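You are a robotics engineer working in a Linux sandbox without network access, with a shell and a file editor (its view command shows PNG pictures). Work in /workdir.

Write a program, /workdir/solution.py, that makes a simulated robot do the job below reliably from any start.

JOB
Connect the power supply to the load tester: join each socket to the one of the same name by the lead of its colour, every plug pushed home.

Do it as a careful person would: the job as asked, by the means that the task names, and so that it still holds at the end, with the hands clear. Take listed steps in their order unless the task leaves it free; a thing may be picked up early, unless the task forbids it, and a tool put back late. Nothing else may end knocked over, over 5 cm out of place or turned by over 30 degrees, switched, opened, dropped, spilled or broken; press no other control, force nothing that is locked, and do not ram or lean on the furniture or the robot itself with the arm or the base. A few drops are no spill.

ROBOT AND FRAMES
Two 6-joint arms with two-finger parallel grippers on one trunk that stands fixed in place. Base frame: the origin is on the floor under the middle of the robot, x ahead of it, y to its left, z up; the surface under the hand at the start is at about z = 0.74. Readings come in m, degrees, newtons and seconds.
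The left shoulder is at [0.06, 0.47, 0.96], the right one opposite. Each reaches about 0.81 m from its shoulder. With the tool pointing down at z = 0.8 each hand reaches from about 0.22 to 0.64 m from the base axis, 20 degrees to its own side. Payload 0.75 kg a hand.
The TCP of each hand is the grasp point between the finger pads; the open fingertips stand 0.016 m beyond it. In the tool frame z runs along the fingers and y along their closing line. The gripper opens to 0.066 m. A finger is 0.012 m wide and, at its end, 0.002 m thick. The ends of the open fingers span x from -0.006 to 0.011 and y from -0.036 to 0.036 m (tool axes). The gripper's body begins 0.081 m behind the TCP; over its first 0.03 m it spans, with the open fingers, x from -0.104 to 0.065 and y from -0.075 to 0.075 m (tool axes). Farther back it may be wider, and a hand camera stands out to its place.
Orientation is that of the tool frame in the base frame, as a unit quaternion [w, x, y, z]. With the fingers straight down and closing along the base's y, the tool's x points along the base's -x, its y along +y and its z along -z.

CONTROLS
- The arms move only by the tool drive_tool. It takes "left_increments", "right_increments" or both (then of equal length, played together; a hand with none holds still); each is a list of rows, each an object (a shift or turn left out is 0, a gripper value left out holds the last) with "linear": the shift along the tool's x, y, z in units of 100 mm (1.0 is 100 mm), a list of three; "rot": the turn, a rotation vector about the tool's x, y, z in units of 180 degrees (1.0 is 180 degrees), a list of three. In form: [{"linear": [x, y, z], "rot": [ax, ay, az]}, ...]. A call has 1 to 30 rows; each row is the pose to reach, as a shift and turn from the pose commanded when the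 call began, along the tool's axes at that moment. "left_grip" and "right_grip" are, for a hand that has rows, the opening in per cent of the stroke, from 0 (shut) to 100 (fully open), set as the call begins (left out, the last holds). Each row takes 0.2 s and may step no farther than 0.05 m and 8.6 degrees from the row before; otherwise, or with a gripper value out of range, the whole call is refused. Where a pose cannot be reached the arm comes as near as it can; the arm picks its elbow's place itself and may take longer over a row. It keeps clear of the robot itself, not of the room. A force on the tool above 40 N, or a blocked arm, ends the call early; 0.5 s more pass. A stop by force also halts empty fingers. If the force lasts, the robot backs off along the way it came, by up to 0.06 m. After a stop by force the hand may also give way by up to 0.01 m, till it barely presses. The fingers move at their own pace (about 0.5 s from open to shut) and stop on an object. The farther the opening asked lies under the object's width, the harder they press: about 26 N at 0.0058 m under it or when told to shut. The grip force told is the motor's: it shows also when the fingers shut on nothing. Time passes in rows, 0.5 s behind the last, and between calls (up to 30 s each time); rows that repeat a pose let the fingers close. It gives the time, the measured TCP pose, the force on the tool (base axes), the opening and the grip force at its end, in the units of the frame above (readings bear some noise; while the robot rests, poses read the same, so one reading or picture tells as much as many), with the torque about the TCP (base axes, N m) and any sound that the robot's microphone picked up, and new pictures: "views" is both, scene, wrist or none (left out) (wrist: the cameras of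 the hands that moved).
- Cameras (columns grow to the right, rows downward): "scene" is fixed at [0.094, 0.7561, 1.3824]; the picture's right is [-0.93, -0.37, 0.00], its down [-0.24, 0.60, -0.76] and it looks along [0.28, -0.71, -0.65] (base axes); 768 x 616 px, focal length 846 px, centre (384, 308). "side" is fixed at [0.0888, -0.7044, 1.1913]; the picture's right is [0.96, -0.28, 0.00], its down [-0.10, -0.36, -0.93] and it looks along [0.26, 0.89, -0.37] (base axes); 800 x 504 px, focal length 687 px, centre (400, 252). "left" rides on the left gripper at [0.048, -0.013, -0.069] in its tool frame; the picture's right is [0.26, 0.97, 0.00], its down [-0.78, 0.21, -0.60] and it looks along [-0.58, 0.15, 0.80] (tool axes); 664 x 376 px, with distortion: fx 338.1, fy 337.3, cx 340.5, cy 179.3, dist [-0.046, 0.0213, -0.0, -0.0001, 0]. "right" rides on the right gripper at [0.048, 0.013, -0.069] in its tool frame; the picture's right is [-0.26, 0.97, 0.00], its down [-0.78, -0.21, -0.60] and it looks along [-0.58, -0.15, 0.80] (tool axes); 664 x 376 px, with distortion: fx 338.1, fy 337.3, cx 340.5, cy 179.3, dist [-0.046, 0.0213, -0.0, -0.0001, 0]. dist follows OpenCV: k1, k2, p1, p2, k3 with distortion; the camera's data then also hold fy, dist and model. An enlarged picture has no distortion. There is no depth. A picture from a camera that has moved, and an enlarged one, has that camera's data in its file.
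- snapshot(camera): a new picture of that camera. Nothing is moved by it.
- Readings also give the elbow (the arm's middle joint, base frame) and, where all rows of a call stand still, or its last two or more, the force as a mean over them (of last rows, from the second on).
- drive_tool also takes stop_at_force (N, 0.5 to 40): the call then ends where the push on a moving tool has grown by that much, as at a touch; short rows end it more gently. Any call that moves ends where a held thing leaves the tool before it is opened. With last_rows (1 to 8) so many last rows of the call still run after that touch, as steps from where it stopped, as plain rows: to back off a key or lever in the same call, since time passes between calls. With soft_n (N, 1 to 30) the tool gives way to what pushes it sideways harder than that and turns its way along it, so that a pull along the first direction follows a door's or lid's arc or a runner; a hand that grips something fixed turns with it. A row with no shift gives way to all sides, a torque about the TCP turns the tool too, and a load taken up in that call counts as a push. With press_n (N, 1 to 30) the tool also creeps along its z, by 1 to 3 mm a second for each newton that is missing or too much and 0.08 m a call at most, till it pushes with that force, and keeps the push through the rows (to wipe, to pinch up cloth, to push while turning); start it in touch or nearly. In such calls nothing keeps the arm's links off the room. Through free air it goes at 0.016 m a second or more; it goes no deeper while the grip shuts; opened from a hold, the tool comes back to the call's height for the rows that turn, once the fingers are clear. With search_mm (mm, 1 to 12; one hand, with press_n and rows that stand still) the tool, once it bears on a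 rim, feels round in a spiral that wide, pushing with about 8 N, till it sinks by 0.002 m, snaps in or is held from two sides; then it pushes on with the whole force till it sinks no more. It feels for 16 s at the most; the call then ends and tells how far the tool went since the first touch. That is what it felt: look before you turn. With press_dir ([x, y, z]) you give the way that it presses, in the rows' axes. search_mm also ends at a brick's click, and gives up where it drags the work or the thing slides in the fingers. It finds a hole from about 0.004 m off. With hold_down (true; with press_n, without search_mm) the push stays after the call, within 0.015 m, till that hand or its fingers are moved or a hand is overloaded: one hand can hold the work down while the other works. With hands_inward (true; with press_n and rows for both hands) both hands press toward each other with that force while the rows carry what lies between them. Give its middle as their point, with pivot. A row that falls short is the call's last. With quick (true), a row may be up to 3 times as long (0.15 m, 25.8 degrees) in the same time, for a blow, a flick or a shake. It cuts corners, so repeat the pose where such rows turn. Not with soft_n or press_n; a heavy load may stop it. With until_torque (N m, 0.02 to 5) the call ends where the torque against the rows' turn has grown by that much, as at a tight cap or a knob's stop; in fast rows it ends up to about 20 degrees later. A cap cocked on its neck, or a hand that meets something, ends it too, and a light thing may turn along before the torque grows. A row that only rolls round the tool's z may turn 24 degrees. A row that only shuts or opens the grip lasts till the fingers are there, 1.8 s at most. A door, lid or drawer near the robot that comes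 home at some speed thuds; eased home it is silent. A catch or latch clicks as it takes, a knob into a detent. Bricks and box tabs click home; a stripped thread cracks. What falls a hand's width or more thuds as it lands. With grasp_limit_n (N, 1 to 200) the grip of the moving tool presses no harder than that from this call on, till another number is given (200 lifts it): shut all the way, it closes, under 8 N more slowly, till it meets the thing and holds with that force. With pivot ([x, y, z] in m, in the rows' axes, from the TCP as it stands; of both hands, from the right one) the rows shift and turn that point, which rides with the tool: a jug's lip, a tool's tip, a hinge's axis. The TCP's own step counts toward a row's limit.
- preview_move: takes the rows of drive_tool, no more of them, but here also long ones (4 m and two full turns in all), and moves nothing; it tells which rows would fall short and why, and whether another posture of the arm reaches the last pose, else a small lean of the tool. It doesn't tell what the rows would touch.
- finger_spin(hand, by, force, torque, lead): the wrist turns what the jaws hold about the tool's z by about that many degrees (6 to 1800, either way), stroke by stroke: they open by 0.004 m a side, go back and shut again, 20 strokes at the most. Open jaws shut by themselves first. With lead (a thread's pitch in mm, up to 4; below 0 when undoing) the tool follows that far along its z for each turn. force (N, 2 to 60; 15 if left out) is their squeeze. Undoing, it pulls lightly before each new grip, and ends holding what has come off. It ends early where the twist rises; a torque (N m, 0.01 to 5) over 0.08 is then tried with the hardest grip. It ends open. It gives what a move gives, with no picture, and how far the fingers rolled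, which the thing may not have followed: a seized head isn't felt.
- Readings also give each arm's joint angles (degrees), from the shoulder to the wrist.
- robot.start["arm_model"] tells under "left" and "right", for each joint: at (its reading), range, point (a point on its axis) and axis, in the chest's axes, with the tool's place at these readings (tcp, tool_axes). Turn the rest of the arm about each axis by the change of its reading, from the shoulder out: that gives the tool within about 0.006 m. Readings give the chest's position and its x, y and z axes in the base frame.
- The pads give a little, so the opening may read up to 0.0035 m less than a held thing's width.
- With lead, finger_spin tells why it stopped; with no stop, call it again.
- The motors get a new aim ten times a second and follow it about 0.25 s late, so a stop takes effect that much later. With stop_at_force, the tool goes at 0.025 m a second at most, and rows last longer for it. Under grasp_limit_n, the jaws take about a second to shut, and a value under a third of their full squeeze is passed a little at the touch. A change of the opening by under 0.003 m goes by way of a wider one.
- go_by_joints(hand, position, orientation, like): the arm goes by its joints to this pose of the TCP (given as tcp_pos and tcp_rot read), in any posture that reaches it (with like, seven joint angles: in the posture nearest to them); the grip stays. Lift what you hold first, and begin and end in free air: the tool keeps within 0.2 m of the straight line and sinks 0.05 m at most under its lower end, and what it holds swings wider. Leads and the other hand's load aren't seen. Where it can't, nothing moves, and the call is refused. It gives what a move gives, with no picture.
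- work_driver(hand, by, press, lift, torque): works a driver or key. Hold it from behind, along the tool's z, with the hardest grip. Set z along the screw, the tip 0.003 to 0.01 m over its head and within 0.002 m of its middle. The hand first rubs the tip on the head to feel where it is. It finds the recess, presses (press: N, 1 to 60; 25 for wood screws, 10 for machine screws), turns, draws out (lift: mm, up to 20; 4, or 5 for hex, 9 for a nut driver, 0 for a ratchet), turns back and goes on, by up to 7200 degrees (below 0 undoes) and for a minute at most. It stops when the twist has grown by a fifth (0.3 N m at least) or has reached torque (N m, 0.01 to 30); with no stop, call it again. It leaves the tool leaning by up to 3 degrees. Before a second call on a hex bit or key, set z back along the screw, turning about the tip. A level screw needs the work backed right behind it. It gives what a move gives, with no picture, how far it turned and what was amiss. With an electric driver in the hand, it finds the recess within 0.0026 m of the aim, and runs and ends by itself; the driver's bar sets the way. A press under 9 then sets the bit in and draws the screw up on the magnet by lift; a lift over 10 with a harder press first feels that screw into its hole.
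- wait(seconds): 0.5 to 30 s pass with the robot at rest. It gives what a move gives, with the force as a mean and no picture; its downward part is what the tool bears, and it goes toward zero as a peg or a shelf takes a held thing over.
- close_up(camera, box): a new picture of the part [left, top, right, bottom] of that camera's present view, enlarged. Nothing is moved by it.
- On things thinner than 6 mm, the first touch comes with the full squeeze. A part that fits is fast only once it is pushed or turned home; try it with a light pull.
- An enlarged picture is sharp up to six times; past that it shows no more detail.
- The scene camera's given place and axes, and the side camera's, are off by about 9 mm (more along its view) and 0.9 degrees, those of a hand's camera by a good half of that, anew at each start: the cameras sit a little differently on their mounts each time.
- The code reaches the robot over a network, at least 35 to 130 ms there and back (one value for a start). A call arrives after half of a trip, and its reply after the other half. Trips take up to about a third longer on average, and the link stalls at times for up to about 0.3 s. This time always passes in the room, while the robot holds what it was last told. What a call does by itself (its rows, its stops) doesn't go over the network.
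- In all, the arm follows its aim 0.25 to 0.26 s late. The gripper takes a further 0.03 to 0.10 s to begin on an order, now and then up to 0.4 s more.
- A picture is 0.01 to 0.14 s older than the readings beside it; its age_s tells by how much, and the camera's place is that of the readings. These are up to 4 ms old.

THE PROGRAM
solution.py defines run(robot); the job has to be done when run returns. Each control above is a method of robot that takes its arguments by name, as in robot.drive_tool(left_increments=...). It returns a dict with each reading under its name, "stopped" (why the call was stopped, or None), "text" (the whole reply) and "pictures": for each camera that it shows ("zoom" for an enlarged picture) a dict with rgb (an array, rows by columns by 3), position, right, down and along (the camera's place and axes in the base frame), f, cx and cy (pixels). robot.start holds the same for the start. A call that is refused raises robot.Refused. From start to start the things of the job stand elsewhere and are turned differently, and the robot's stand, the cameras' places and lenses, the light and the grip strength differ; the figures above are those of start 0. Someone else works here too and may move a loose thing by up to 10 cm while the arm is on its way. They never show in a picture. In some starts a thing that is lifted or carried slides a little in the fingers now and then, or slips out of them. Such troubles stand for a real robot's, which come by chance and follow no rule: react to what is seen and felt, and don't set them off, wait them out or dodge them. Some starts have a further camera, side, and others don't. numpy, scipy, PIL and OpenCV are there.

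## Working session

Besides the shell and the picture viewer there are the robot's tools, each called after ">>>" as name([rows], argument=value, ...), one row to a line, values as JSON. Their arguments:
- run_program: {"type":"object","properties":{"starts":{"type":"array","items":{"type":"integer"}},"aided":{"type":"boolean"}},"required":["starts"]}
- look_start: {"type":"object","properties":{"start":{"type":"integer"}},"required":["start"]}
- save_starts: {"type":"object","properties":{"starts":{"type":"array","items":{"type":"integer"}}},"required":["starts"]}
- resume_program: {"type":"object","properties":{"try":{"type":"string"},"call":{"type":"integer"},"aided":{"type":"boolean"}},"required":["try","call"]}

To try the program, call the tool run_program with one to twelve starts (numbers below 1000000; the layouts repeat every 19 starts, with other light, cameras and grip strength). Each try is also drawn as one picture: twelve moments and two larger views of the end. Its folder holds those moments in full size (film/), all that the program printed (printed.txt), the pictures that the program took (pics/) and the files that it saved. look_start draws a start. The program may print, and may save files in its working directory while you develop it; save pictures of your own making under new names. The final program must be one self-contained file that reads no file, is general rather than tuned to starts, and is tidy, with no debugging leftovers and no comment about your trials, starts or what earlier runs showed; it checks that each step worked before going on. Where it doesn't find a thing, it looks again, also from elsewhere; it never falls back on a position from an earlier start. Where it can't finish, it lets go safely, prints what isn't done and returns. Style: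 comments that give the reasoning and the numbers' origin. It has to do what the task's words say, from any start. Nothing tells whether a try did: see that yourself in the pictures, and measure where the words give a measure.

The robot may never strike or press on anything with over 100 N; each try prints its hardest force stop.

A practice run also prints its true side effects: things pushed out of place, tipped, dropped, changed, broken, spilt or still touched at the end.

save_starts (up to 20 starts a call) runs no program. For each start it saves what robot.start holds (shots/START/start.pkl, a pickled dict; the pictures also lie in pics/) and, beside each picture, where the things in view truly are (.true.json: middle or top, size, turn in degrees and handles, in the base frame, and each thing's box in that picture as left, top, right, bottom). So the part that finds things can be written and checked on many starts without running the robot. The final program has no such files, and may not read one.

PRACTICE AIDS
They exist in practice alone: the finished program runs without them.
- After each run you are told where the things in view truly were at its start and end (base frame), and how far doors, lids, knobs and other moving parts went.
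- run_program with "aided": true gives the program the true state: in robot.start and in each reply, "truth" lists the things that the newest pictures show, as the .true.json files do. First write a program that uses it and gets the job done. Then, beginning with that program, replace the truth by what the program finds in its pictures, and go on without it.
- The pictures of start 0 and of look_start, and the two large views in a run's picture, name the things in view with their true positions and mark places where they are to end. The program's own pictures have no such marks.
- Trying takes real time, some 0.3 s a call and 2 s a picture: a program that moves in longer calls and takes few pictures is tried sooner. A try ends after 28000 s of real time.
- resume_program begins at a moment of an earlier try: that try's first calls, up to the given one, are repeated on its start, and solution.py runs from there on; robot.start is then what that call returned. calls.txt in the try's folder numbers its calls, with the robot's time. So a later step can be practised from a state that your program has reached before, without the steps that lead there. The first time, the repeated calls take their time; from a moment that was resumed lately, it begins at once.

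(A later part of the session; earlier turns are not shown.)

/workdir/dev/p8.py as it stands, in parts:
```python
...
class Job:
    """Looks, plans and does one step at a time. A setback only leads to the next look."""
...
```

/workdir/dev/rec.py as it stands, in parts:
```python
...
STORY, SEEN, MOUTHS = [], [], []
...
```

View /workdir/v/a.jpg

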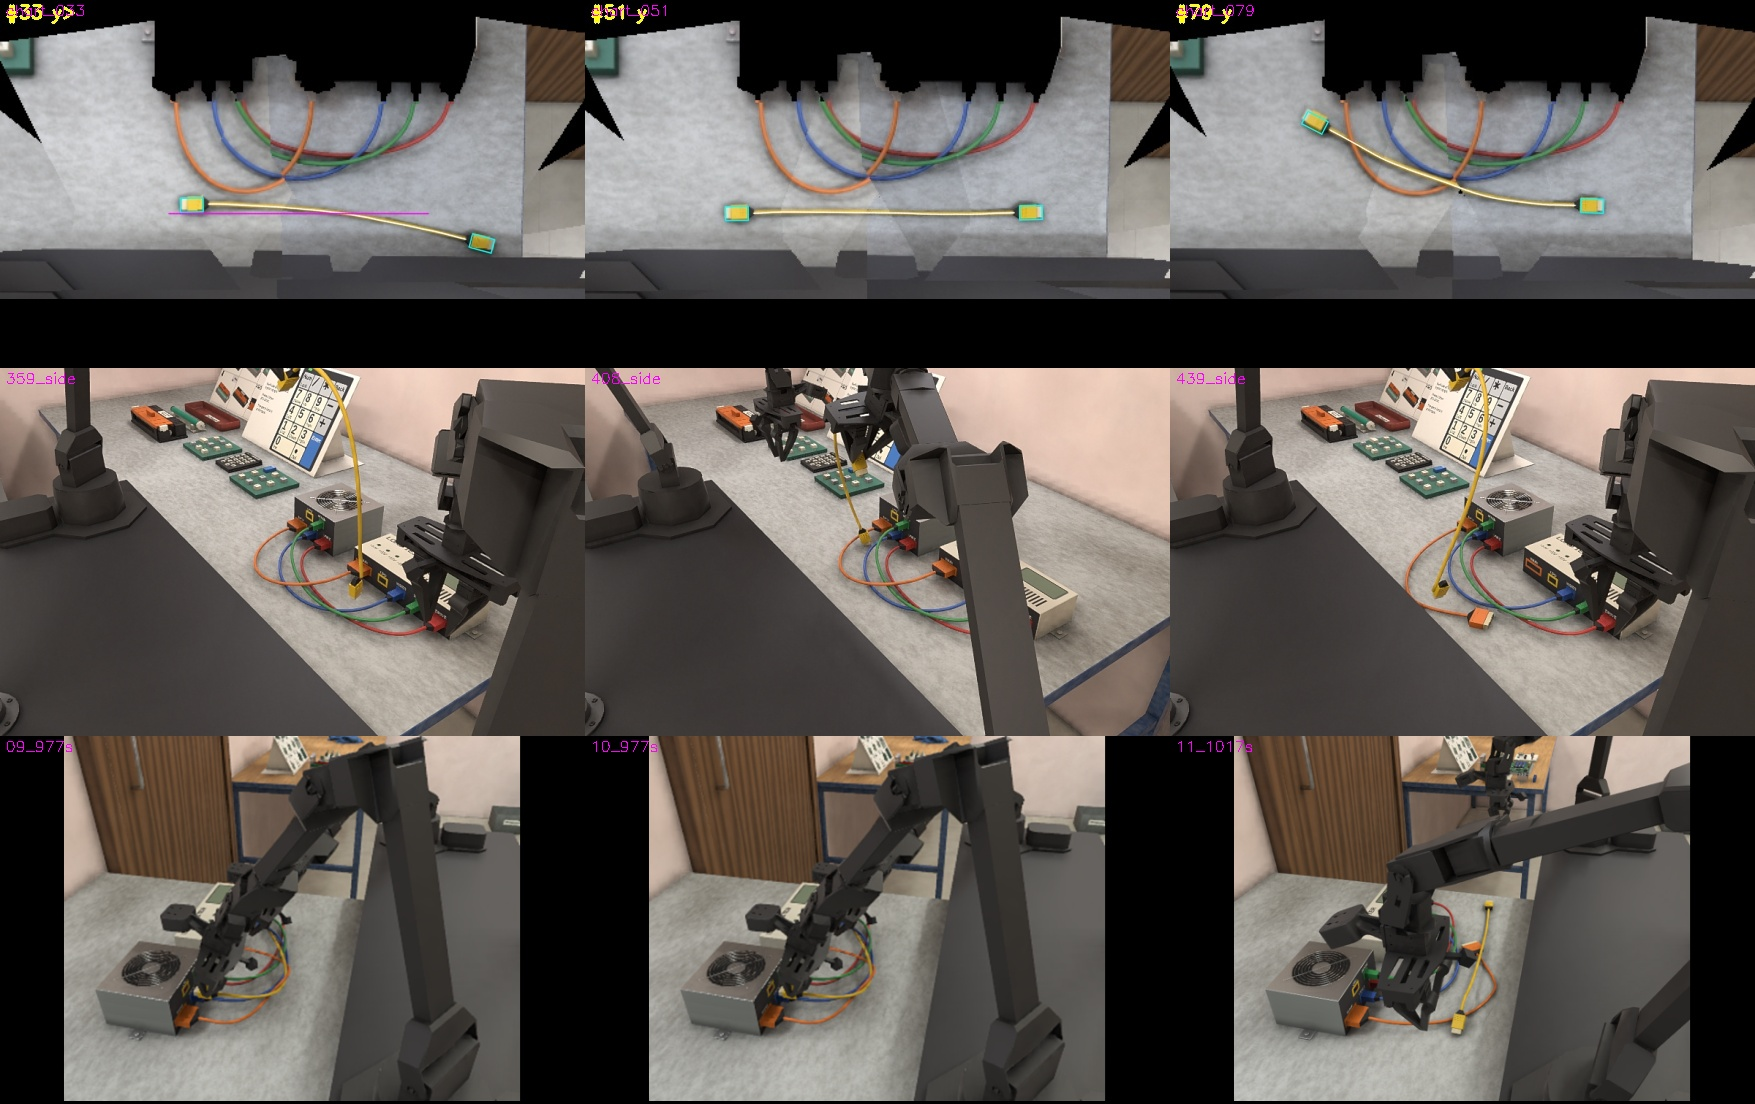

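```bash
cd /workdir && ls && wc -l dev/p*.py && cat dev/final.sh && cat dev/p8.py
```

```text
__pycache__
cache
dev
dev_015
dev_016
dev_021
dev_022
dev_023
dev_024
dev_025
pics
runs
shots
solution.py
start0
v
   164 dev/p1.py
   393 dev/p2.py
    75 dev/p3.py
   400 dev/p4.py
   204 dev/p5.py
   373 dev/p6.py
   489 dev/p7.py
   300 dev/p8.py
     8 dev/pic.py
    28 dev/picsonly.py
     8 dev/probe.py
  2442 total
#!/bin/bash
# final.sh: the parts without their development lines
cd /workdir; cat dev/p[0-9]*.py | grep -v '# dev$' > ${1:-solution.py}; python3 -m py_compile ${1:-solution.py} && wc -l ${1:-solution.py}


# ---------------------------------------------------------------- the job

CARRY = 0.06              # the height for moving a lead over the others: its middle sags by up to 4 cm
SLACK = 8 * MM            # by which a carried lead's plugs are kept closer than its length
LOW, TAUT = 0.02, 3 * MM  # the same two for a lead that runs under a loop: a lying plug is 13 mm high
HANG = CABLE + 0.02       # the height from which a lead that is held by one end hangs clear of the loops
SEATED = 1.9 * MM         # a level plug that is home measures up to 1.5 mm out, one before its latch 4 mm
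STEPS = 40                # five leads, a few laid aside and a few handed over take a dozen; the rest is for setbacks
# A picture that makes no sense can break a fit. That is a setback like any other: no hand may be left loaded.
TROUBLES = (Setback, ArithmeticError, LookupError, TypeError, ValueError, np.linalg.LinAlgError, cv2.error)


class Job:
    """Looks, plans and does one step at a time. A setback only leads to the next look."""

    def __init__(self, robot):
        self.rig = Rig(robot)
        self.arms, self.bench = self.rig.arms, Bench(self.rig.arms)
        self.eyes = Eyes(self.rig, self.bench)
        self.hands = Hands(self.rig, self.bench, self.eyes)
        self.planner = None
        self.lead, self.others, self.loops = None, (), ()  # the lead in hand, all the rest, and those plugged in
        self.doubted = set()                 # plugs whose pushing was cut short, or that may have come out
        self.hidden = set()                  # plugs that didn't show in their sockets at the last look
        self.ousted = set()                  # plugs that were home, and have been taken to be out since
        self.topmost = None                  # the colour that was last carried over the loops, and so lies on them
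        self.proud = {}                      # how far the plugs stand out that may not be home
        self.pushes = collections.Counter()  # how often each of them has been pushed again

    def step(self):
        """Do the next thing. Tells whether the job is done."""
        bench = self.bench
        if not self.planner:
            self.eyes.calibrate()
            self.planner = Planner(self.arms, bench)
        self.loops = tuple(self.planner.loops[colour] for colour in COLOURS if not bench.open_ends(colour))
        if 'pop' in self.rig.heard:
            self.rig.heard.remove('pop')
            self.doubted |= bench.plugged
        if self.doubted:
            self.verify(self.doubted)
            return False
        if len(self.loops) == len(COLOURS):
            return self.verify(set(bench.plugged))
        pile = self.eyes.survey()
        note_survey(self, pile)  # dev
        # An end that seems to lie within a plug's length of its socket may be sitting in it, and must not be pulled.
        close = {(lead.colour, end) for lead in pile for end in lead.ends
                 if norm((lead.plugs[end] - bench.home(lead.colour, end))[:2, 3]) < 0.04}
        if close & self.ousted:
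            self.verify(close & self.ousted)
            if close & bench.plugged:
                return False
        step = self.planner.next_step(pile, self.loops)
        if not step:
            raise Setback('a lead is nowhere to be seen')
        self.lead, spot = next(lead for lead in pile if lead.colour == step[0]), step[1]
        untwisting = self.planner.untwisting(self.lead, self.eyes.twists, pile + self.loops)
        if untwisting:
            _, self.lead, spot, option = untwisting
            print('UNTWIST', untwisting[0], option[0], option[2].end, [(a.colour, e, b.colour, k) for a, e, b, k in self.eyes.twists], file=LOG)  # dev
        self.others = tuple(lead for lead in pile if lead is not self.lead) + self.loops
        note_plan(self, spot)  # dev
        # The plugs that this lead is about to bar the fingers from have their last chance now.
        barred = {(colour, 0) for colour in AFTER[self.lead.colour]}
        try:
            if spot:
                self.shift(spot, [option] if untwisting else self.planner.shift_holds(self.lead, self.others, spot))
            elif not barred or self.verify(barred):
                self.connect()
        except OnEdge:
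            self.topple()
        return False

    def take(self, options):
        """Take the lead by these options and lift it just clear of the others. Gives the
        loops that it has still to be drawn out from under."""
        holds = [Hold(*option[1:]) for option in options]
        print('TAKE', *[f"{h.arm.hand} {o[0]:.2f} {'plug' if h.station.on_plug else 'cable'} {h.station.plug[:3, 3] / MM} {h.stance}" for o, h in zip(options, holds)], file=LOG)  # dev
        if max(option[0] for option in options) >= HOPELESS:
            # Better to go back to a hold that has failed than to have none.
            self.planner.misses = [miss for miss in self.planner.misses if miss[0] != self.lead.colour]
            raise Setback(f'there is no way to take hold of the {self.lead.colour} lead')
        # Noted as misses beforehand, since any step from here on may fail.
        self.planner.misses += [(hold.colour, hold.T[:3, 3]) for hold in holds]
        self.hands.take(holds)
        self.hands.carry(lifted(self.hands.plugs(), LOW, TAUT), pace=8)
        del self.planner.misses[-len(holds):]
        above = self.eyes.pile[self.eyes.pile.index(self.lead):]
        self.eyes.lifted = [lead for lead in above if len(lead.crossings(self.lead))]
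        if len(self.lead.ends) == 1 or any(hold.station.ringed(loop) for hold in holds for loop in self.loops):
            return []
        return [loop for loop in self.loops if len(self.lead.crossings(loop))]

    def draw_out(self, loops):
        """Draw the lead towards the robot, low and taut, till it is out from under these loops.
        Lifted sooner, it would lever their plugs askew in the sockets."""
        # 2 cm past the loops, or as far as the deck leaves room for the gripper's rail.
        x = max(min(loop.cable[:, 0].min() for loop in loops) - 0.02, DECK_X + 0.085)
        plugs = self.hands.plugs()
        there = straight(x, np.mean([T[1, 3] for T in plugs]), LYING + LOW, TAUT)
        if len(self.hands.holds) == 1:
            there = [shifted(T, (x - T[0, 3], 0, 0)) for T in plugs]
        self.hands.carry(there, pace=10)

    def lift(self, height):
        """The held plugs' poses, raised to this height."""
        return [shifted(T, max(height - T[2, 3], 0) * UP) for T in lifted(self.hands.plugs(), 0, SLACK - TAUT)]

    def trailing(self, spot):
        """Whether the lead is held by one end only, while the other may have fallen on the loops."""
        return self.loops and self.topmost == self.lead.colour and len(self.hands.holds) < len(spot.ends)

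    def hoist(self, spot):
        """Lift the lead till its free end hangs clear of the loops, and let it down along a lane.
        Fingers that went in among the loops for that end might take one of those along."""
        hold, = self.hands.holds
        self.rig.travel({arm: self.bench.aside(arm) for arm in self.arms if arm is not hold.arm})
        # With the nose tipped down the cable sets out upwards, and the wrist lets the hand go higher.
        # The hand stands over the lane's middle.
        ways = ([T @ pose(rotation=turned(0, dip * DEG)) for T in lifted(spot.plugs, height, CABLE)]
                for height in np.arange(HANG, CARRY, -0.02) for dip in (45, 60))
        high = next((plugs for plugs in ways if hold.arm.margin(hold.carrying(plugs[hold.end])) > 3 * DEG), None)
        print('HOIST', high and (high[hold.end][:3, 3] / MM, high[hold.end][2, 0]), file=LOG)  # dev
        STORY.append('HOIST')  # dev
        if high:
            self.hands.carry(self.lift(TABLE + OVER), high, pace=15)
        # Going 6 cm too far draws the lead straight.
        self.hands.carry(lifted(spot.plugs, OVER, -2 * 0.06), lifted(spot.plugs, CARRY, SLACK), pace=16)

    def shift(self, spot, options):
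        """Lay the lead in another place, by one end or both."""
        self.planner.shifts[self.lead.colour] += 1
        loops = self.take(options)
        if self.trailing(spot):
            self.hoist(spot)
        elif any(len(spot.crossings(loop)) for loop in loops):
            self.hands.carry(lifted(spot.plugs, LOW, TAUT), pace=10)
        else:
            if loops:
                self.draw_out(loops)
            self.hands.carry(self.lift(LYING + CARRY), pace=12)
            self.hands.carry(lifted(spot.plugs, CARRY, SLACK))
        self.hands.lay_down(spot.plugs)

    def topple(self):
        """Lay the plugs flat. A cable can roll in the fingers, and leave them standing on edge."""
        tops = [stations(self.lead, end)[1] for end in (0, 1)]
        options = [self.planner.option(arm, top, top) for arm, top in zip(self.arms, tops)]
        if max(option[0] for option in options) >= HOPELESS:
            raise Setback(f'the {self.lead.colour} plugs stand on edge, out of reach')
        STORY.append('TOPPLE')  # dev
        self.hands.topple([Hold(*option[1:]) for option in options])

    def present(self, landing):
        """Bring the held plugs, high over the loops, before their sockets; or one over its landing.
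        They come down 35 mm before the panels, so that a nose that is off can't catch on a box."""
        colour, over, there = self.lead.colour, [], []
        for end in (0, 1):
            laid = self.planner.handed_over(self.lead, end)
            T = landing.plugs[end] if laid else self.bench.home(colour, end, 0.035)
            over.append(shifted(T, (TABLE + OVER - T[2, 3]) * UP))
            there.append(shifted(T, CARRY * UP) if laid else self.bench.home(colour, end, 0.022))
        self.hands.carry(self.lift(TABLE + OVER), pace=12)
        self.topmost = colour
        self.hands.carry(over)
        self.hands.carry(there, pace=15)

    def connect(self):
        """Take the loose ends and plug them in, one after the other. Where the tester's socket is
        too far for the right arm, that lays its end down within the left arm's reach."""
        options, (_, landing) = self.planner.plug_holds(self.lead, self.others)
        loops = self.take(options)
        if loops:
            self.draw_out(loops)
        self.present(landing)
        for hold in self.hands.holds:
            if not self.planner.handed_over(self.lead, hold.end):
                self.plug_in(hold)
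        if landing:
            self.hands.lay_down(landing.plugs)

    def plug_in(self, hold):
        self.doubted = {(hold.colour, hold.end)}
        self.hands.plug_in(hold)
        self.doubted = set()

    def verify(self, plugs):
        """Look at these plugs' sockets, and tell whether there was nothing to mend. A plug that sits
        there but hasn't snapped or stands out is pushed again; so is one that droops, which looks
        the same from above. One that did snap but doesn't show may only be hidden: it counts as out
        once its socket is seen empty, or it is seen on the table."""
        bench, (gaps, empty) = self.bench, self.eyes.inspect(plugs)
        print('GAPS', {f'{plug[0][0]}{plug[1]}': round(float(gap / MM), 1) for plug, gap in sorted(gaps.items())}, empty, file=LOG)  # dev
        self.hidden = plugs & bench.plugged - set(gaps) - empty
        views = self.eyes.overview(0) if self.hidden else []
        out = empty & bench.plugged
        out |= {plug for plug in self.hidden if any(self.eyes.plugs_in(view, plug[0]) for view in views)}
        self.proud = {plug: gap for plug, gap in gaps.items() if gap > SEATED or plug not in bench.plugged}
        bench.plugged, self.doubted = bench.plugged - out | set(gaps), set()
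        self.ousted |= out
        again = [plug for plug in self.proud if self.pushes[plug] < 2]  # what two pushes don't mend is reported
        for plug in again:
            self.reseat(*plug)
        return not (out or again)

    def reseat(self, colour, end):
        """Take a plug where it stands out of its socket, if the fingers fit there, and push it home."""
        bench, plug = self.bench, (colour, end)
        self.pushes[plug] += 1
        plugs = [bench.home(colour, k) @ pose((-self.proud[plug] * (k == end), 0, 0)) for k in (0, 1)]
        others = [loop for loop in self.planner.loops.values()
                  if loop.colour != colour and (loop.colour, end) in bench.plugged]
        cost, *way = self.planner.firm_hold(Lead(colour, plugs), end, others)
        hold = Hold(*way)
        print('RESEAT', plug, round(self.proud[plug] / MM, 1), cost, file=LOG)  # dev
        if cost < 2.5:  # at that cost a finger would come down on another plug
            # Plugs that are home are masked in the pictures, and this one has to show.
            bench.plugged.remove(plug)
            try:
                self.hands.take([hold])
            finally:
                bench.plugged.add(plug)
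            # Behind its latch it only needs setting straight.
            self.hands.push_home(hold, 13 if self.proud[plug] < 3 * MM else 23)

    def refuge(self):
        """The nearest good place to lay down the lead in hand. A way of 12 cm counts as much as a shift."""
        planner, colour = self.planner, self.lead.colour
        ends = self.bench.open_ends(colour)
        spots = planner.spots(colour, ends) + [self.lead] * (ends == self.lead.ends)
        return min(spots, key=lambda spot: planner.uneven(spot, self.others) + sum(
            cramp(hold.arm, self.bench, hold.carrying(spot.plugs[hold.end]), hold.opening)
            + 8 * norm(hold.plug[:3, 3] - spot.plugs[hold.end][:3, 3]) for hold in self.hands.holds))

    def unload(self):
        """Put down what the hands still hold."""
        hands = self.hands
        for hold in hands.holds:
            # A plug that has slid may still hang in the fingers by its boot or cable.
            hold.station = copy.copy(hold.station)
            hold.station.width = hold.arm.opening
        # A hand can just open if it is empty, or its plug is all but on the table or latched.
        loose = [hold for hold in hands.holds if hold.arm.opening < 1.5 * MM or hold.plug[2, 3] < LYING + 15 * MM
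                 or (hold.colour, hold.end) in self.bench.plugged]
        if loose:
            hands.let_go(loose)
        if not hands.holds:
            return
        spot, plugs = self.refuge(), hands.plugs()
        if any(norm((hold.plug - spot.plugs[hold.end])[:2, 3]) > 0.02 for hold in hands.holds):
            # Straight back first, in case a nose is in its socket.
            back = [T @ pose((-0.02 * (T[0, 0] > 0.8), 0, 0)) for T in plugs]
            hands.carry(back, pace=4, touching=True)
            if self.trailing(spot):
                self.hoist(spot)
            else:
                up = [shifted(T, max(LYING + CARRY - T[2, 3], 0) * UP) for T in back]
                hands.carry(up, lifted(spot.plugs, CARRY, SLACK))
        hands.lay_down(spot.plugs)

    def recover(self):
        """Get the hands free. The robot may report a slip a move late, hence the repeats.
        In the last resort a plug is lowered where it is."""
        for _ in range(3):
            try:
                return self.unload()
            except TROUBLES as trouble:
                print(f'While letting go: {trouble}.')
        for hold in self.hands.holds:
            down = shifted(hold.arm.tool, (LYING + 0.01 - hold.plug[2, 3]) * UP)
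            with contextlib.suppress(*TROUBLES):
                self.rig.drive({hold.arm: down}, 8, touching=True)
            with contextlib.suppress(*TROUBLES):
                self.hands.let_go([hold])

    def finish(self):
        """Take the hands clear, and say how things stand."""
        with contextlib.suppress(*TROUBLES):
            self.rig.travel({arm: self.bench.aside(arm) if self.planner else arm.raised(arm.tool) for arm in self.arms})
        missing = [f'{colour} at the {box}' for colour in COLOURS for end, box in enumerate(BOXES)
                   if (colour, end) not in self.bench.plugged - set(self.proud) - self.hidden]
        print('Not seen to be home: ' + ', '.join(missing) if missing else 'All ten plugs are home.')


def run(robot):
    job = Job(robot)
    for _ in range(STEPS):
        try:
            checkpoint(job)  # dev
            if job.step():
                break
        except TROUBLES as trouble:
            print('SETBACK', trouble if isinstance(trouble, Setback) else traceback.format_exc(), file=LOG); note_setback(job)  # dev
            print(f'Setback: {trouble}.')
            job.recover()
    job.finish()
    note_end(job)  # dev
```

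```bash
cd /workdir && for i in 1 2 3 4 5 6 7; do diff dev_025/p$i.py dev/p$i.py; done
```

```text
116c116,117
<     body with rounded edges, and a black boot that tapers to the cable."""
---
>     body with rounded edges, and a black boot that tapers to the cable. It lies flat, or stands
>     on edge, on its narrow side."""
119c120
<     def __init__(self, colour):
---
>     def __init__(self, colour, on_edge=False):
121c122,123
<             return x, (-half_width, half_width), (-half_height, half_height)
---
>             y, z = (half_height, half_width) if on_edge else (half_width, half_height)
>             return x, (-y, y), (-z, z)
174a177,182
> 
> 
> def kept_above(T, level, opening):
>     """A tool pose, raised if need be so that no part of the hand is below that level."""
>     lowest = place(T, hand_points(round(opening, 3)))[:, 2].min()
>     return shifted(T, max(level - lowest, 0) * UP)
7c7
<     mask = np.uint8(colour_scores(view.rgb)[..., COLOURS.index(colour)] > 0.45)
---
>     mask = np.uint8(colour_scores(view.rgb)[..., colour] > 0.45)
53,54c53,54
< def find_plugs(view, camera, colour, table, wanted, expected=None):
<     """The plugs of that colour that lie on the table at places which `wanted` accepts.
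---
> def find_plugs(view, camera, plug, table, wanted, expected=None):
>     """The plugs like this Plug that lie on the table at places which `wanted` accepts.
57c57
<     plug, fits, back = Plug(colour), [], inverse(camera)
---
>     fits, back = [], inverse(camera)
59c59
<                for point in plug_patches(view, camera, colour, table + 7.5 * MM) if wanted(point)]
---
>                for point in plug_patches(view, camera, plug.colour, table + 7.5 * MM) if wanted(point)]
79,80c79
<         lowest = place(T, hand_points(STROKE))[:, 2].min()
<         return self.nearest(shifted(T, max(TABLE + OVER - lowest, 0) * UP))
---
>         return self.nearest(kept_above(T, TABLE + OVER, STROKE))
85,88c85
<         # Rolled, one open finger meets the table first. Aimed 3.5 mm deep, it presses with up to 20 N,
<         # and the hand sinks as it shuts.
<         lowest = place(self.T @ self.hand, hand_points(round(self.opening, 3)))[:, 2].min()
<         self.hand = shifted(self.hand, max(TABLE - 3.5 * MM - lowest, 0) * UP)
---
>         self.on_edge = 0  # in how many looks the plug seemed to stand on its narrow side
92,93c89,91
<         """The tool's pose, drawn back along the fingers from the grasp."""
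<         return self.T @ self.hand @ pose((0, 0, -distance))
---
>         """The tool's pose, drawn back along the fingers from the grasp. Rolled, one open finger meets
>         the table first. Aimed 3.5 mm deep, it presses with up to 20 N, and the hand sinks as it shuts."""
>         return kept_above(self.T @ self.hand, TABLE - 3.5 * MM, self.opening) @ pose((0, 0, -distance))
82c82
<     def plugs_in(self, view, colour, near=None, height=0.0):
---
>     def plugs_in(self, view, colour, near=None, height=0.0, on_edge=False):
85c85,86
<         camera, found = self.screen(view), []
---
>         camera, plug, found = self.screen(view), Plug(colour, on_edge), []
>         taller = on_edge * (TABLE + WIDTH[colour] / 2 * MM - LYING)
95,96c96,97
<         for fit in find_plugs(view, camera, colour, TABLE + height, wanted, near):
<             whole = len(Plug(colour).edges(inverse(fit.T)[:3, 3]).points)
---
>         for fit in find_plugs(view, camera, plug, TABLE + height + taller, wanted, near):
>             whole = len(plug.edges(inverse(fit.T)[:3, 3]).points)
168c169,174
<             found = self.plugs_in(view, hold.colour, hold.T)
---
>             # No plug stands on edge whose other end is plugged in, and for a square one it makes no difference.
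>             # The shape that is true fits better by about 0.4; in doubt a plug lies flat.
>             may_stand = len(self.bench.open_ends(hold.colour)) == 2 and WIDTH[hold.colour] > 14
>             found = [(worth - 0.15 * on_edge, T, on_edge) for on_edge in range(1 + may_stand)
>                      for worth, T in self.plugs_in(view, hold.colour, hold.T, on_edge=on_edge)]
>             print('EDGE', hold.colour, hold.end, *[round(float(max([f[0] + 0.15 * k for f in found if f[2] == k], default=0)), 2) for k in range(1 + may_stand)], file=LOG)  # dev
170c176,177
<                 hold.T = max(found, key=lambda item: item[0])[1] @ inverse(hold.station.plug)
---
>                 _, T, on_edge = max(found, key=lambda item: item[0])
>                 hold.T, hold.on_edge = T @ inverse(hold.station.plug), hold.on_edge + on_edge
243c250,251
<         would a cable that is in the way. The points lie 2 mm inside the smallest mouth."""
---
>         would a cable that is in the way. A loose plug's nose has no colour either, but is twice as
>         light as a mouth, which stays under 80 of 255. The points lie 2 mm inside the smallest mouth."""
248,250c256,257
<         tints = colour_scores(sample(view.rgb, view.project(mouth)[None]))[..., :DARK]
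<         if 'REPLAY' in globals(): MOUTHS.append((plug, view.shows(mouth).all(), tints.max(), tints.max(-1).mean()))  # dev
<         return view.shows(mouth).all() and tints.max() < 0.3
---
>         rgb = sample(view.rgb, view.project(mouth)[None])
>         return view.shows(mouth).all() and colour_scores(rgb)[..., :DARK].max() < 0.3 and rgb.max(-1).mean() < 100
293a301,308
> class OnEdge(Setback):
>     """A lead has rolled over, so that its plugs stand on their narrow sides."""
> 
> 
> def backed(holds, distance):
>     return {hold.arm: hold.backed(distance) for hold in holds}
> 
> 
310,312c325,327
<     def take(self, holds):
<         """Grasp a lead. Two looks on the way down make up for the arms' errors, and show
<         whether it has been moved meanwhile."""
---
>     def approach(self, holds):
>         """Bring the open hands to just over a lead. Two looks on the way down make up for the arms'
>         errors, and show whether it has been moved meanwhile. Tells whether it stands on edge."""
315,317d329
<         def backed(distance):
<             return {hold.arm: hold.backed(distance) for hold in holds}
< 
325c337
<         views = rig.travel({**{arm: self.bench.aside(arm) for arm in rig.arms}, **backed(0.045)}, wide, look=arms)
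---
>         views = rig.travel({**{arm: self.bench.aside(arm) for arm in rig.arms}, **backed(holds, 0.045)}, wide, arms)
327c339
<         views = rig.drive(backed(0.018), 12, 1, look=arms)
---
>         views = rig.drive(backed(holds, 0.018), 12, 1, look=arms)
331,332c343,365
<         rig.drive(backed(0.015), 6, 1, {hold.arm: hold.opening for hold in holds})
<         rig.settle(backed(0.015), 1.5)
---
>         rig.drive(backed(holds, 0.015), 6, 1, {hold.arm: hold.opening for hold in holds})
>         rig.settle(backed(holds, 0.015), 1.5)
>         return sum(hold.on_edge for hold in holds) >= 2
> 
>     def topple(self, holds):
>         """Tip both plugs of a lead over together, to the side where the hands have more room; alone,
>         each would be turned back by the cable. A finger follows the arc of the upper part of the plug's
>         side. That falls by itself beyond 37 degrees, 11 mm on and 5 mm higher."""
>         def route(hold, side):
>             touch = hold.opening / 2 / MM - 6.5
>             steps = np.array([(0, 0, 2), (0, touch, 2), (0, touch + 11, 7), (0, touch + 17, 9), (0, touch + 17, 30)])
>             return [hold.T @ pose(step * (1, side * (1 - 2 * hold.end), 1) * MM) @ hold.hand for step in steps]
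> 
>         if self.approach(holds):
>             side = min((1, -1), key=lambda side: sum(
>                 cramp(hold.arm, self.bench, route(hold, side)[-2], hold.opening) for hold in holds))
>             self.rig.drive({hold.arm: route(hold, side) for hold in holds}, 3, 1, touching=True)
> 
>     def take(self, holds):
>         """Grasp a lead."""
>         rig, arms = self.rig, [hold.arm for hold in holds]
>         if self.approach(holds):
>             raise OnEdge(f'the {holds[0].colour} plugs stand on edge')
334c367
<         rig.drive(backed(0), 5, 1, touching=len(on_plugs) < len(holds))
---
>         rig.drive(backed(holds, 0), 5, 1, touching=len(on_plugs) < len(holds))
366,369c399,402
<     def lay_down(self, spot):
<         """Lower the lead, from above that spot, and let go."""
<         self.carry(lifted(spot.plugs, 0.012, 4 * MM), pace=12, touching=True)
<         self.carry(lifted(spot.plugs, 0, 2 * MM), pace=4, touching=True)
---
>     def lay_down(self, plugs):
>         """Lower the lead from above, till its plugs have these poses, and let go."""
>         self.carry(lifted(plugs, 0.012, 4 * MM), pace=12, touching=True)
>         self.carry(lifted(plugs, 0, 2 * MM), pace=4, touching=True)
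```

```bash
cd /workdir && mkdir -p dev_026 && cp dev/p[0-9].py dev/rec.py dev/*.sh dev_026/ && cat dev/build.sh && cat dev/e21.py && echo ------- && cat dev/e22.py && ls -ld --time-style=full-iso runs/033* runs/034* | awk '{print $6,$7,$9}' && ls runs | tail -12; bash dev/final.sh /tmp/f.py; python3 dev/lint.py /tmp/f.py; nproc
```

```text
#!/bin/bash
# build.sh [experiment]: the parts, an experiment's run() if given, and the recorder
cd /workdir; cat dev/p[0-9]*.py ${1:+dev/$1.py} dev/rec.py > solution.py; python3 -m py_compile solution.py && wc -l solution.py

_present, DROPPED = Job.present, []
def present(self, landing):
    dice = random.Random(int(1e4 * self.rig.robot.start['left_tcp_pos'][1]) + len(DROPPED))
    colour, hands = self.lead.colour, self.hands
    if len(self.loops) < 2 or colour in DROPPED or len(DROPPED) >= 2 or landing or (len(self.loops) == 2 and len(hands.holds) == 2):
        return _present(self, landing)
    DROPPED.append(colour)
    when, count, hold = dice.choice((1, 2, 2, 2)), [0], dice.choice(hands.holds + hands.holds[-1:])
    def carry(*a, **k):
        Hands.carry(hands, *a, **k); count[0] += 1
        if count[0] == when:
            STORY.append(f'DROP{colour[0]}{hold.end}/{len(hands.holds)}.{when}')
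            print('DROP', colour, hold.end, when, file=LOG)
            del hands.carry
            with contextlib.suppress(Setback):
                self.rig.rest([hold.arm], 4, {hold.arm: min(hold.arm.opening + 0.014, STROKE)})
            with contextlib.suppress(Setback):
                self.rig.rest([hold.arm], 4, {hold.arm: 0})
            hands.check()
    hands.carry = carry
    try:
        _present(self, landing)
    finally:
        hands.__dict__.pop('carry', None)
Job.present = present
-------

_present, CASES = Job.present, [(2, 1), (3, 0), (3, 1), (2, 0), (1, 1)]
def present(self, landing):
    hands = self.hands
    if not CASES or len(hands.holds) < 2:
        return _present(self, landing)
    when, end = CASES.pop(0)
    count, hold = [0], hands.holds[end]
    def carry(*a, **k):
        Hands.carry(hands, *a, **k); count[0] += 1
        if count[0] == when:
            self.topmost = self.lead.colour
            STORY.append(f'DROP{end}.{when}')
            print('DROP', end, when, file=LOG)
            del hands.carry
            with contextlib.suppress(Setback):
                self.rig.rest([hold.arm], 4, {hold.arm: min(hold.arm.opening + 0.014, STROKE)})
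            with contextlib.suppress(Setback):
                self.rig.rest([hold.arm], 4, {hold.arm: 0})
            hands.check()
    hands.carry = carry
    try:
        _present(self, landing)
    finally:
        hands.__dict__.pop('carry', None)
Job.present = present
_carry = Hands.carry
def carry2(self, *legs, **k):
    r = _carry(self, *legs, **k)
    if len(legs) == 2 and k.get('pace') == 15:
        with contextlib.suppress(Exception): self.rig.robot.snapshot(camera='side')
    return r
Hands.carry = carry2
_Job = Job
def run(robot):
    job = restore(CP, robot)
    job.ousted, job.topmost = set(), None
    AFTER['yellow'] = ()
    for _ in range(4):
        try:
            checkpoint(job)
            if job.step():
                break
        except TROUBLES as trouble:
            print('SETBACK', trouble if isinstance(trouble, Setback) else traceback.format_exc(), file=LOG); note_setback(job)
            job.recover()
    job.finish(); note_end(job)
CP = '/workdir/runs/033_start1007/cp_295.pkl'
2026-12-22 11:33:22.402268353 runs/033_start1005
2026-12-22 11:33:22.526268347 runs/033_start1007
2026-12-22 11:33:22.170268363 runs/033_start1013
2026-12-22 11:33:24.438268261 runs/033_start1015
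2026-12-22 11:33:21.962268372 runs/033_start1016
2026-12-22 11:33:21.898268375 runs/033_start1019
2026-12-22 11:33:21.930268374 runs/033_start1020
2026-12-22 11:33:21.998268371 runs/033_start1021
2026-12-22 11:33:22.242268360 runs/033_start1022
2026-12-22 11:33:22.206268361 runs/033_start1024
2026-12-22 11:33:22.134268365 runs/033_start1025
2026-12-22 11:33:22.030268369 runs/033_start1028
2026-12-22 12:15:35.366154600 runs/034_start4009
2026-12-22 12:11:44.082164987 runs/034_start4010
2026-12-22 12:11:37.438165285 runs/034_start4012
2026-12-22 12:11:53.086164582 runs/034_start4013
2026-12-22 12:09:44.942170337 runs/034_start4015
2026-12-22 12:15:37.374154510 runs/034_start4016
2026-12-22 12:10:37.738167966 runs/034_start4018
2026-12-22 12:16:43.510151540 runs/034_start4020
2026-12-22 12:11:57.206164397 runs/034_start4021
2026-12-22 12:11:11.774166438 runs/034_start4023
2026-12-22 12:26:56.690124003 runs/034_start4025
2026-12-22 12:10:52.470167305 runs/034_start4027
034_start4021
034_start4023
034_start4025
034_start4027
035_start4020
036_start4020
037_start4020
038_start4020
039_start4020
040_start4020
041_start1007
042_start1007
2353 /tmp/f.py
unused globals []
attrs never read []
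methods never used []
unused in edges {'eye'}
109 """One arm's kinematics, from the model that the robot gives at the start."""
2072 LOW, TAUT = 0.02, 3 * MM  # the same two for a lead that runs under a loop: a lying plug is 13 mm high
2
```

```bash
cd /workdir && for d in runs/033*; do echo "$d: $(tail -1 $d/printed.txt | cut -c1-300) calls $(wc -l < $d/calls.txt)"; done; cat dev/rec.py | head -120
```

```text
runs/033_start1005: r>@21 b>@39 y>@59 g>@78 !90 r@96 b@134 g@174 o>@213 o@230 DROPo1/2.2 !242 o>@254 o>@272 o@290 !298 g+@308 !318 g+@322 !333 g+@337 !346 g+@350 DROPg1/1.1 !366 g+@375 o@405 !410 o>@416 o@434 !439 o@443 g+@492 r+@521 y@547 !615 t 1554.3 calls 643
runs/033_start1007: r>@21 b>@39 g>@57 y>@74 r@91 b@129 g@168 o>@208 o@224 o+@255 DROPo1/1.1 !265 o+@270 y@299 DROPy1/2.2 !314 y>@326 y>@346 y@368 !373 y@379 !384 y>@388 y@406 !420 g+@438 y>@465 y>@485 y>@503 y>@522 y>@541 y>@559 y>@577 y>@595 y>@612 y>@630 y>@651 y>@668 y>@688 y>@706 y@724 !726 y@729 !731 y@734 !736 y@ calls 752
runs/033_start1013: y>@21 g>@38 r>@56 r@74 b@111 o>@147 g@166 o@205 DROPo1/2.2 !217 o>@229 o>@249 o@269 !274 o@280 !285 o>@291 o>@309 o>@330 o@350 g+@421 !430 r+@434 g+@463 !472 g+@476 !485 g+@489 !498 g+@502 !507 g+@511 !520 g+>@524 b+@543 DROPb1/1.2 !556 b+@561 g+@587 y@616 t 1791.8 calls 707
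runs/033_start1015: g>@21 b@42 y>@110 r@130 g@170 o@211 o+@244 DROPo1/1.2 !257 o+@262 y@293 DROPy1/2.2 !306 y>@318 y>@336 y@357 !371 y>@412 y>@429 y>@448 y>@466 g+@486 g+@491 y@520 !525 y@529 !534 y@538 !543 y@549 !554 y>@558 y@578 !583 y@587 !592 y@596 !601 y>@606 y@624 b+>@706 !706 b+>@709 !709 b+>@712 !712 b+>@717 ! calls 733
runs/033_start1016: r>@21 o>@37 y>@55 g>@73 r@91 b@128 g@166 o@207 DROPo1/2.1 !216 o@226 y@264 DROPy1/2.2 !276 y>@288 y>@306 y@325 !381 t 945.1 calls 389
runs/033_start1019: g>@20 r>@39 y>@58 r@76 b@115 g@154 o@194 o+@224 DROPo1/1.2 !236 o+@241 y@269 y+@302 DROPy1/1.2 !316 y+@321 b+>@358 !364 b+>@370 !377 b+>@385 !393 b+@401 !404 b+@410 !413 b+>@419 !422 b+@428 !431 b+>@437 !443 b+>@449 g+@490 b+@521 !524 b+@528 !531 b+@535 !538 b+@542 !545 b+>@549 b+@568 !571 b+@575 !5 calls 655
runs/033_start1020: g>@19 b>@39 g>@56 y>@74 b@96 r@135 g@176 o>@218 o@238 DROPo1/2.2 !250 o>@264 o>@286 o>@304 o>@324 o>@346 o>@364 o>@385 o>@403 o>@422 o>@440 o>@458 o>@477 o>@495 o>@515 o>@535 o>@553 o@570 !570 o@573 !573 o@576 !576 o@579 !579 o@582 !582 o@585 !585 o@588 !588 o@591 !591 o@594 !594 o@597 !597 o@600 !6 calls 613
runs/033_start1021: o>@19 r>@37 g>@53 b@72 o@107 o+@138 y@163 r@202 DROPr1/2.2 !214 r@226 g@265 DROPg1/2.2 !277 g>@291 g@312 t 879.3 calls 356
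runs/033_start1022: y>@21 !28 r>@40 b>@58 y>@77 g>@94 r@111 b@147 g@187 o>@228 o@244 o+@274 DROPo1/1.1 !285 o+@290 y@316 y+@349 DROPy1/1.2 !366 y+@371 b+@405 t 1146.7 calls 450
runs/033_start1024: b>@21 r>@38 g>@55 !65 b@71 o>@110 o@126 y@165 r@206 DROPr1/2.2 !217 r@229 g@265 DROPg1/2.2 !280 g>@294 g@312 t 873.3 calls 350
runs/033_start1025: r>@21 b>@39 g>@55 b@74 o@111 y@149 r@189 DROPr1/2.1 !200 r@210 g@246 DROPg1/2.1 !261 g@271 !280 g@290 t 811.3 calls 329
runs/033_start1028: o>@21 !31 g>@43 !54 b>@67 g>@88 g>@108 y>@126 b@145 r@184 o@222 o+@254 DROPo1/1.2 !269 o+@274 y@302 DROPy0/2.2 !319 y@331 y>@350 y>@368 y@386 g@428 t 1130.0 calls 470


import io, pickle, traceback, time, os
LOG = io.StringIO()
SHOWN = collections.deque(maxlen=None if 'REPLAY' in globals() else 2)
U = np.r_[[MM] * 3, [DEG] * 3]
np.set_printoptions(precision=1, suppress=True, linewidth=220)
STORY, SEEN, MOUTHS = [], [], []


class Recorder:
    def __init__(self, robot):
        self.robot, self.start, self.Refused = robot, robot.start, robot.Refused
        self.calls = [('start', {}, self.slim(robot.start))]
        self.waited, self.t0 = 0.0, time.time()
        self.truth = None

    def slim(self, reply):
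        out = dict(reply)
        out['pictures'] = {k: {a: b for a, b in p.items() if a != 'rgb'} for k, p in (reply.get('pictures') or {}).items()}
        return out

    def __getattr__(self, name):
        def call(**kw):
            t = time.time()
            try:
                reply = getattr(self.robot, name)(**kw)
            except self.Refused as e:
                self.calls.append((name, pickle.loads(pickle.dumps(kw)), str(e)))
                print(f'#{len(self.calls) - 1} {name} REFUSED {e}'[:300], file=LOG)
                raise
            t = time.time() - t
            self.waited += t
            self.calls.append((name, pickle.loads(pickle.dumps(kw)), self.slim(reply)))
            extra = [f'{k}: {v}'[:200] for k, v in reply.items() if isinstance(v, str) and k != 'text' and not k.startswith('stopped in')]
            print(f"#{len(self.calls) - 1} t={reply.get('time_s')} {name[:5]}", *([list(reply['pictures'])] if reply.get('pictures') else []), *extra, file=LOG)
            return reply
        return call


class _Saver(pickle.Pickler):
    def persistent_id(self, obj):
        if isinstance(obj, type) and globals().get(obj.__name__) is obj and obj.__module__ == __name__:
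            return obj.__name__
        if isinstance(obj, Recorder):
            return '*robot'


def checkpoint(job, tag=''):
    if 'REPLAY' not in globals():
        job.eyes.chart = None
        with open(f'cp_{len(job.rig.robot.calls) - 1:03d}{tag}.pkl', 'wb') as f:
            _Saver(f).dump(job)
        open('log.txt', 'w').write(LOG.getvalue())


def restore(path, robot):
    class Loader(pickle.Unpickler):
        def persistent_load(self, name):
            return robot if name == '*robot' else globals()[name]
    return Loader(open(path, 'rb')).load()


def note_survey(job, pile):
    job.pile = pile
    for lead in pile:
        print('LEAD', lead.colour, lead.found, *(np.r_[T[:3, 3] / MM, Rotation.from_matrix(T[:3, :3]).as_euler('ZYX', True)] for T in lead.plugs), file=LOG)


def note_plan(job, spot):
    n, ch = len(job.rig.robot.calls) - 1, job.eyes.chart
    word = job.lead.colour[0] + '+' * (len(job.lead.ends) == 1) + '>' * bool(spot)
    STORY.append(f'{word}@{n}')
    cost, plan = job.planner.last
    print('PLAN', word, round(float(cost), 2), ' '.join(s[0][0] + ('>' if s[1] else '') for s in plan), spot and spot.plugs[0][:2, 3] / MM, file=LOG)
    if 'REPLAY' in globals():
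        return
    im = cv2.resize(np.uint8(ch.rgb)[::-1, ::-1, ::-1], None, fx=1.3, fy=1.3); h, w = im.shape[:2]
    px = lambda p: np.int32(np.c_[w - ((p[:, 1] - ch.corner[1]) / ch.CELL + 0.5) * 1.3, h - ((p[:, 0] - ch.corner[0]) / ch.CELL + 0.5) * 1.3] * 8)
    for l in job.pile:
        cv2.polylines(im, [px(l.cable)], False, (255, 255, 255), 1, cv2.LINE_AA, 3)
        for T, f in zip(l.plugs, l.found):
            cv2.polylines(im, [px(place(T, np.array([(-13, -1, 0), (22, -1, 0), (22, 1, 0), (-13, 1, 0)]) * MM * (1, WIDTH[l.colour] / 2, 1)))], True, (255, 255, 0) if f else (255, 0, 255), 1, cv2.LINE_AA, 3)
    if spot: cv2.polylines(im, [px(spot.cable)], False, (255, 0, 255), 1, cv2.LINE_AA, 3)
    cv2.putText(im, f'#{n} {word}', (5, 18), 0, 0.6, (0, 255, 255), 2)
    cv2.imwrite(f'chart_{n:03d}.jpg', im)


def note_setback(job):
    STORY.append(f'!{len(job.rig.robot.calls) - 1}')


def note_end(job):
    print(' '.join(STORY), 't', job.rig.reply['time_s'])


_run = run


def run(robot):
    rec = Recorder(robot)
    try:
        _run(rec)
    except Exception:
        print(' '.join(STORY), traceback.format_exc()[-1200:])
    finally:
        print(f'real {time.time() - rec.t0:.0f}s, in calls {rec.waited:.0f}s, calls {len(rec.calls)}', file=LOG)
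        if 'REPLAY' not in globals():
            pickle.dump(rec.calls, open('calls.pkl', 'wb'))
            open('log.txt', 'w').write(LOG.getvalue())
```

```bash
cd /workdir && cat >> dev/e21.py <<'EOF'
_step = Job.step
def step(self):
    if time.time() - self.rig.robot.t0 > 3000:
        STORY.append('TIMECAP')
        return True
    return _step(self)
Job.step = step
EOF
python3 - <<'EOF'
import re
s=open('/workdir/dev/e21.py').read()
s=s.replace("        if count[0] == when:\n","        if count[0] == when:\n            if when > 1: self.topmost = colour\n")
open('/workdir/dev/e21.py','w').write(s)
EOF
grep -n "^import\|^from" dev/p1.py; tail -1 runs/033_start1007/log.txt; tail -1 runs/033_start1016/log.txt; bash dev/build.sh e21
```

```text
16:import collections
17:import contextlib
18:import copy
19:import functools
20:import itertools
21:import math
22:import random
24:import cv2
25:import numpy as np
26:from scipy import ndimage
27:from scipy.optimize import least_squares
28:from scipy.spatial import cKDTree
29:from scipy.spatial.transform import Rotation
30:from scipy.special import ellipe, ellipk
real 4012s, in calls 2342s, calls 753
real 2264s, in calls 1093s, calls 390
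2542 solution.py
```

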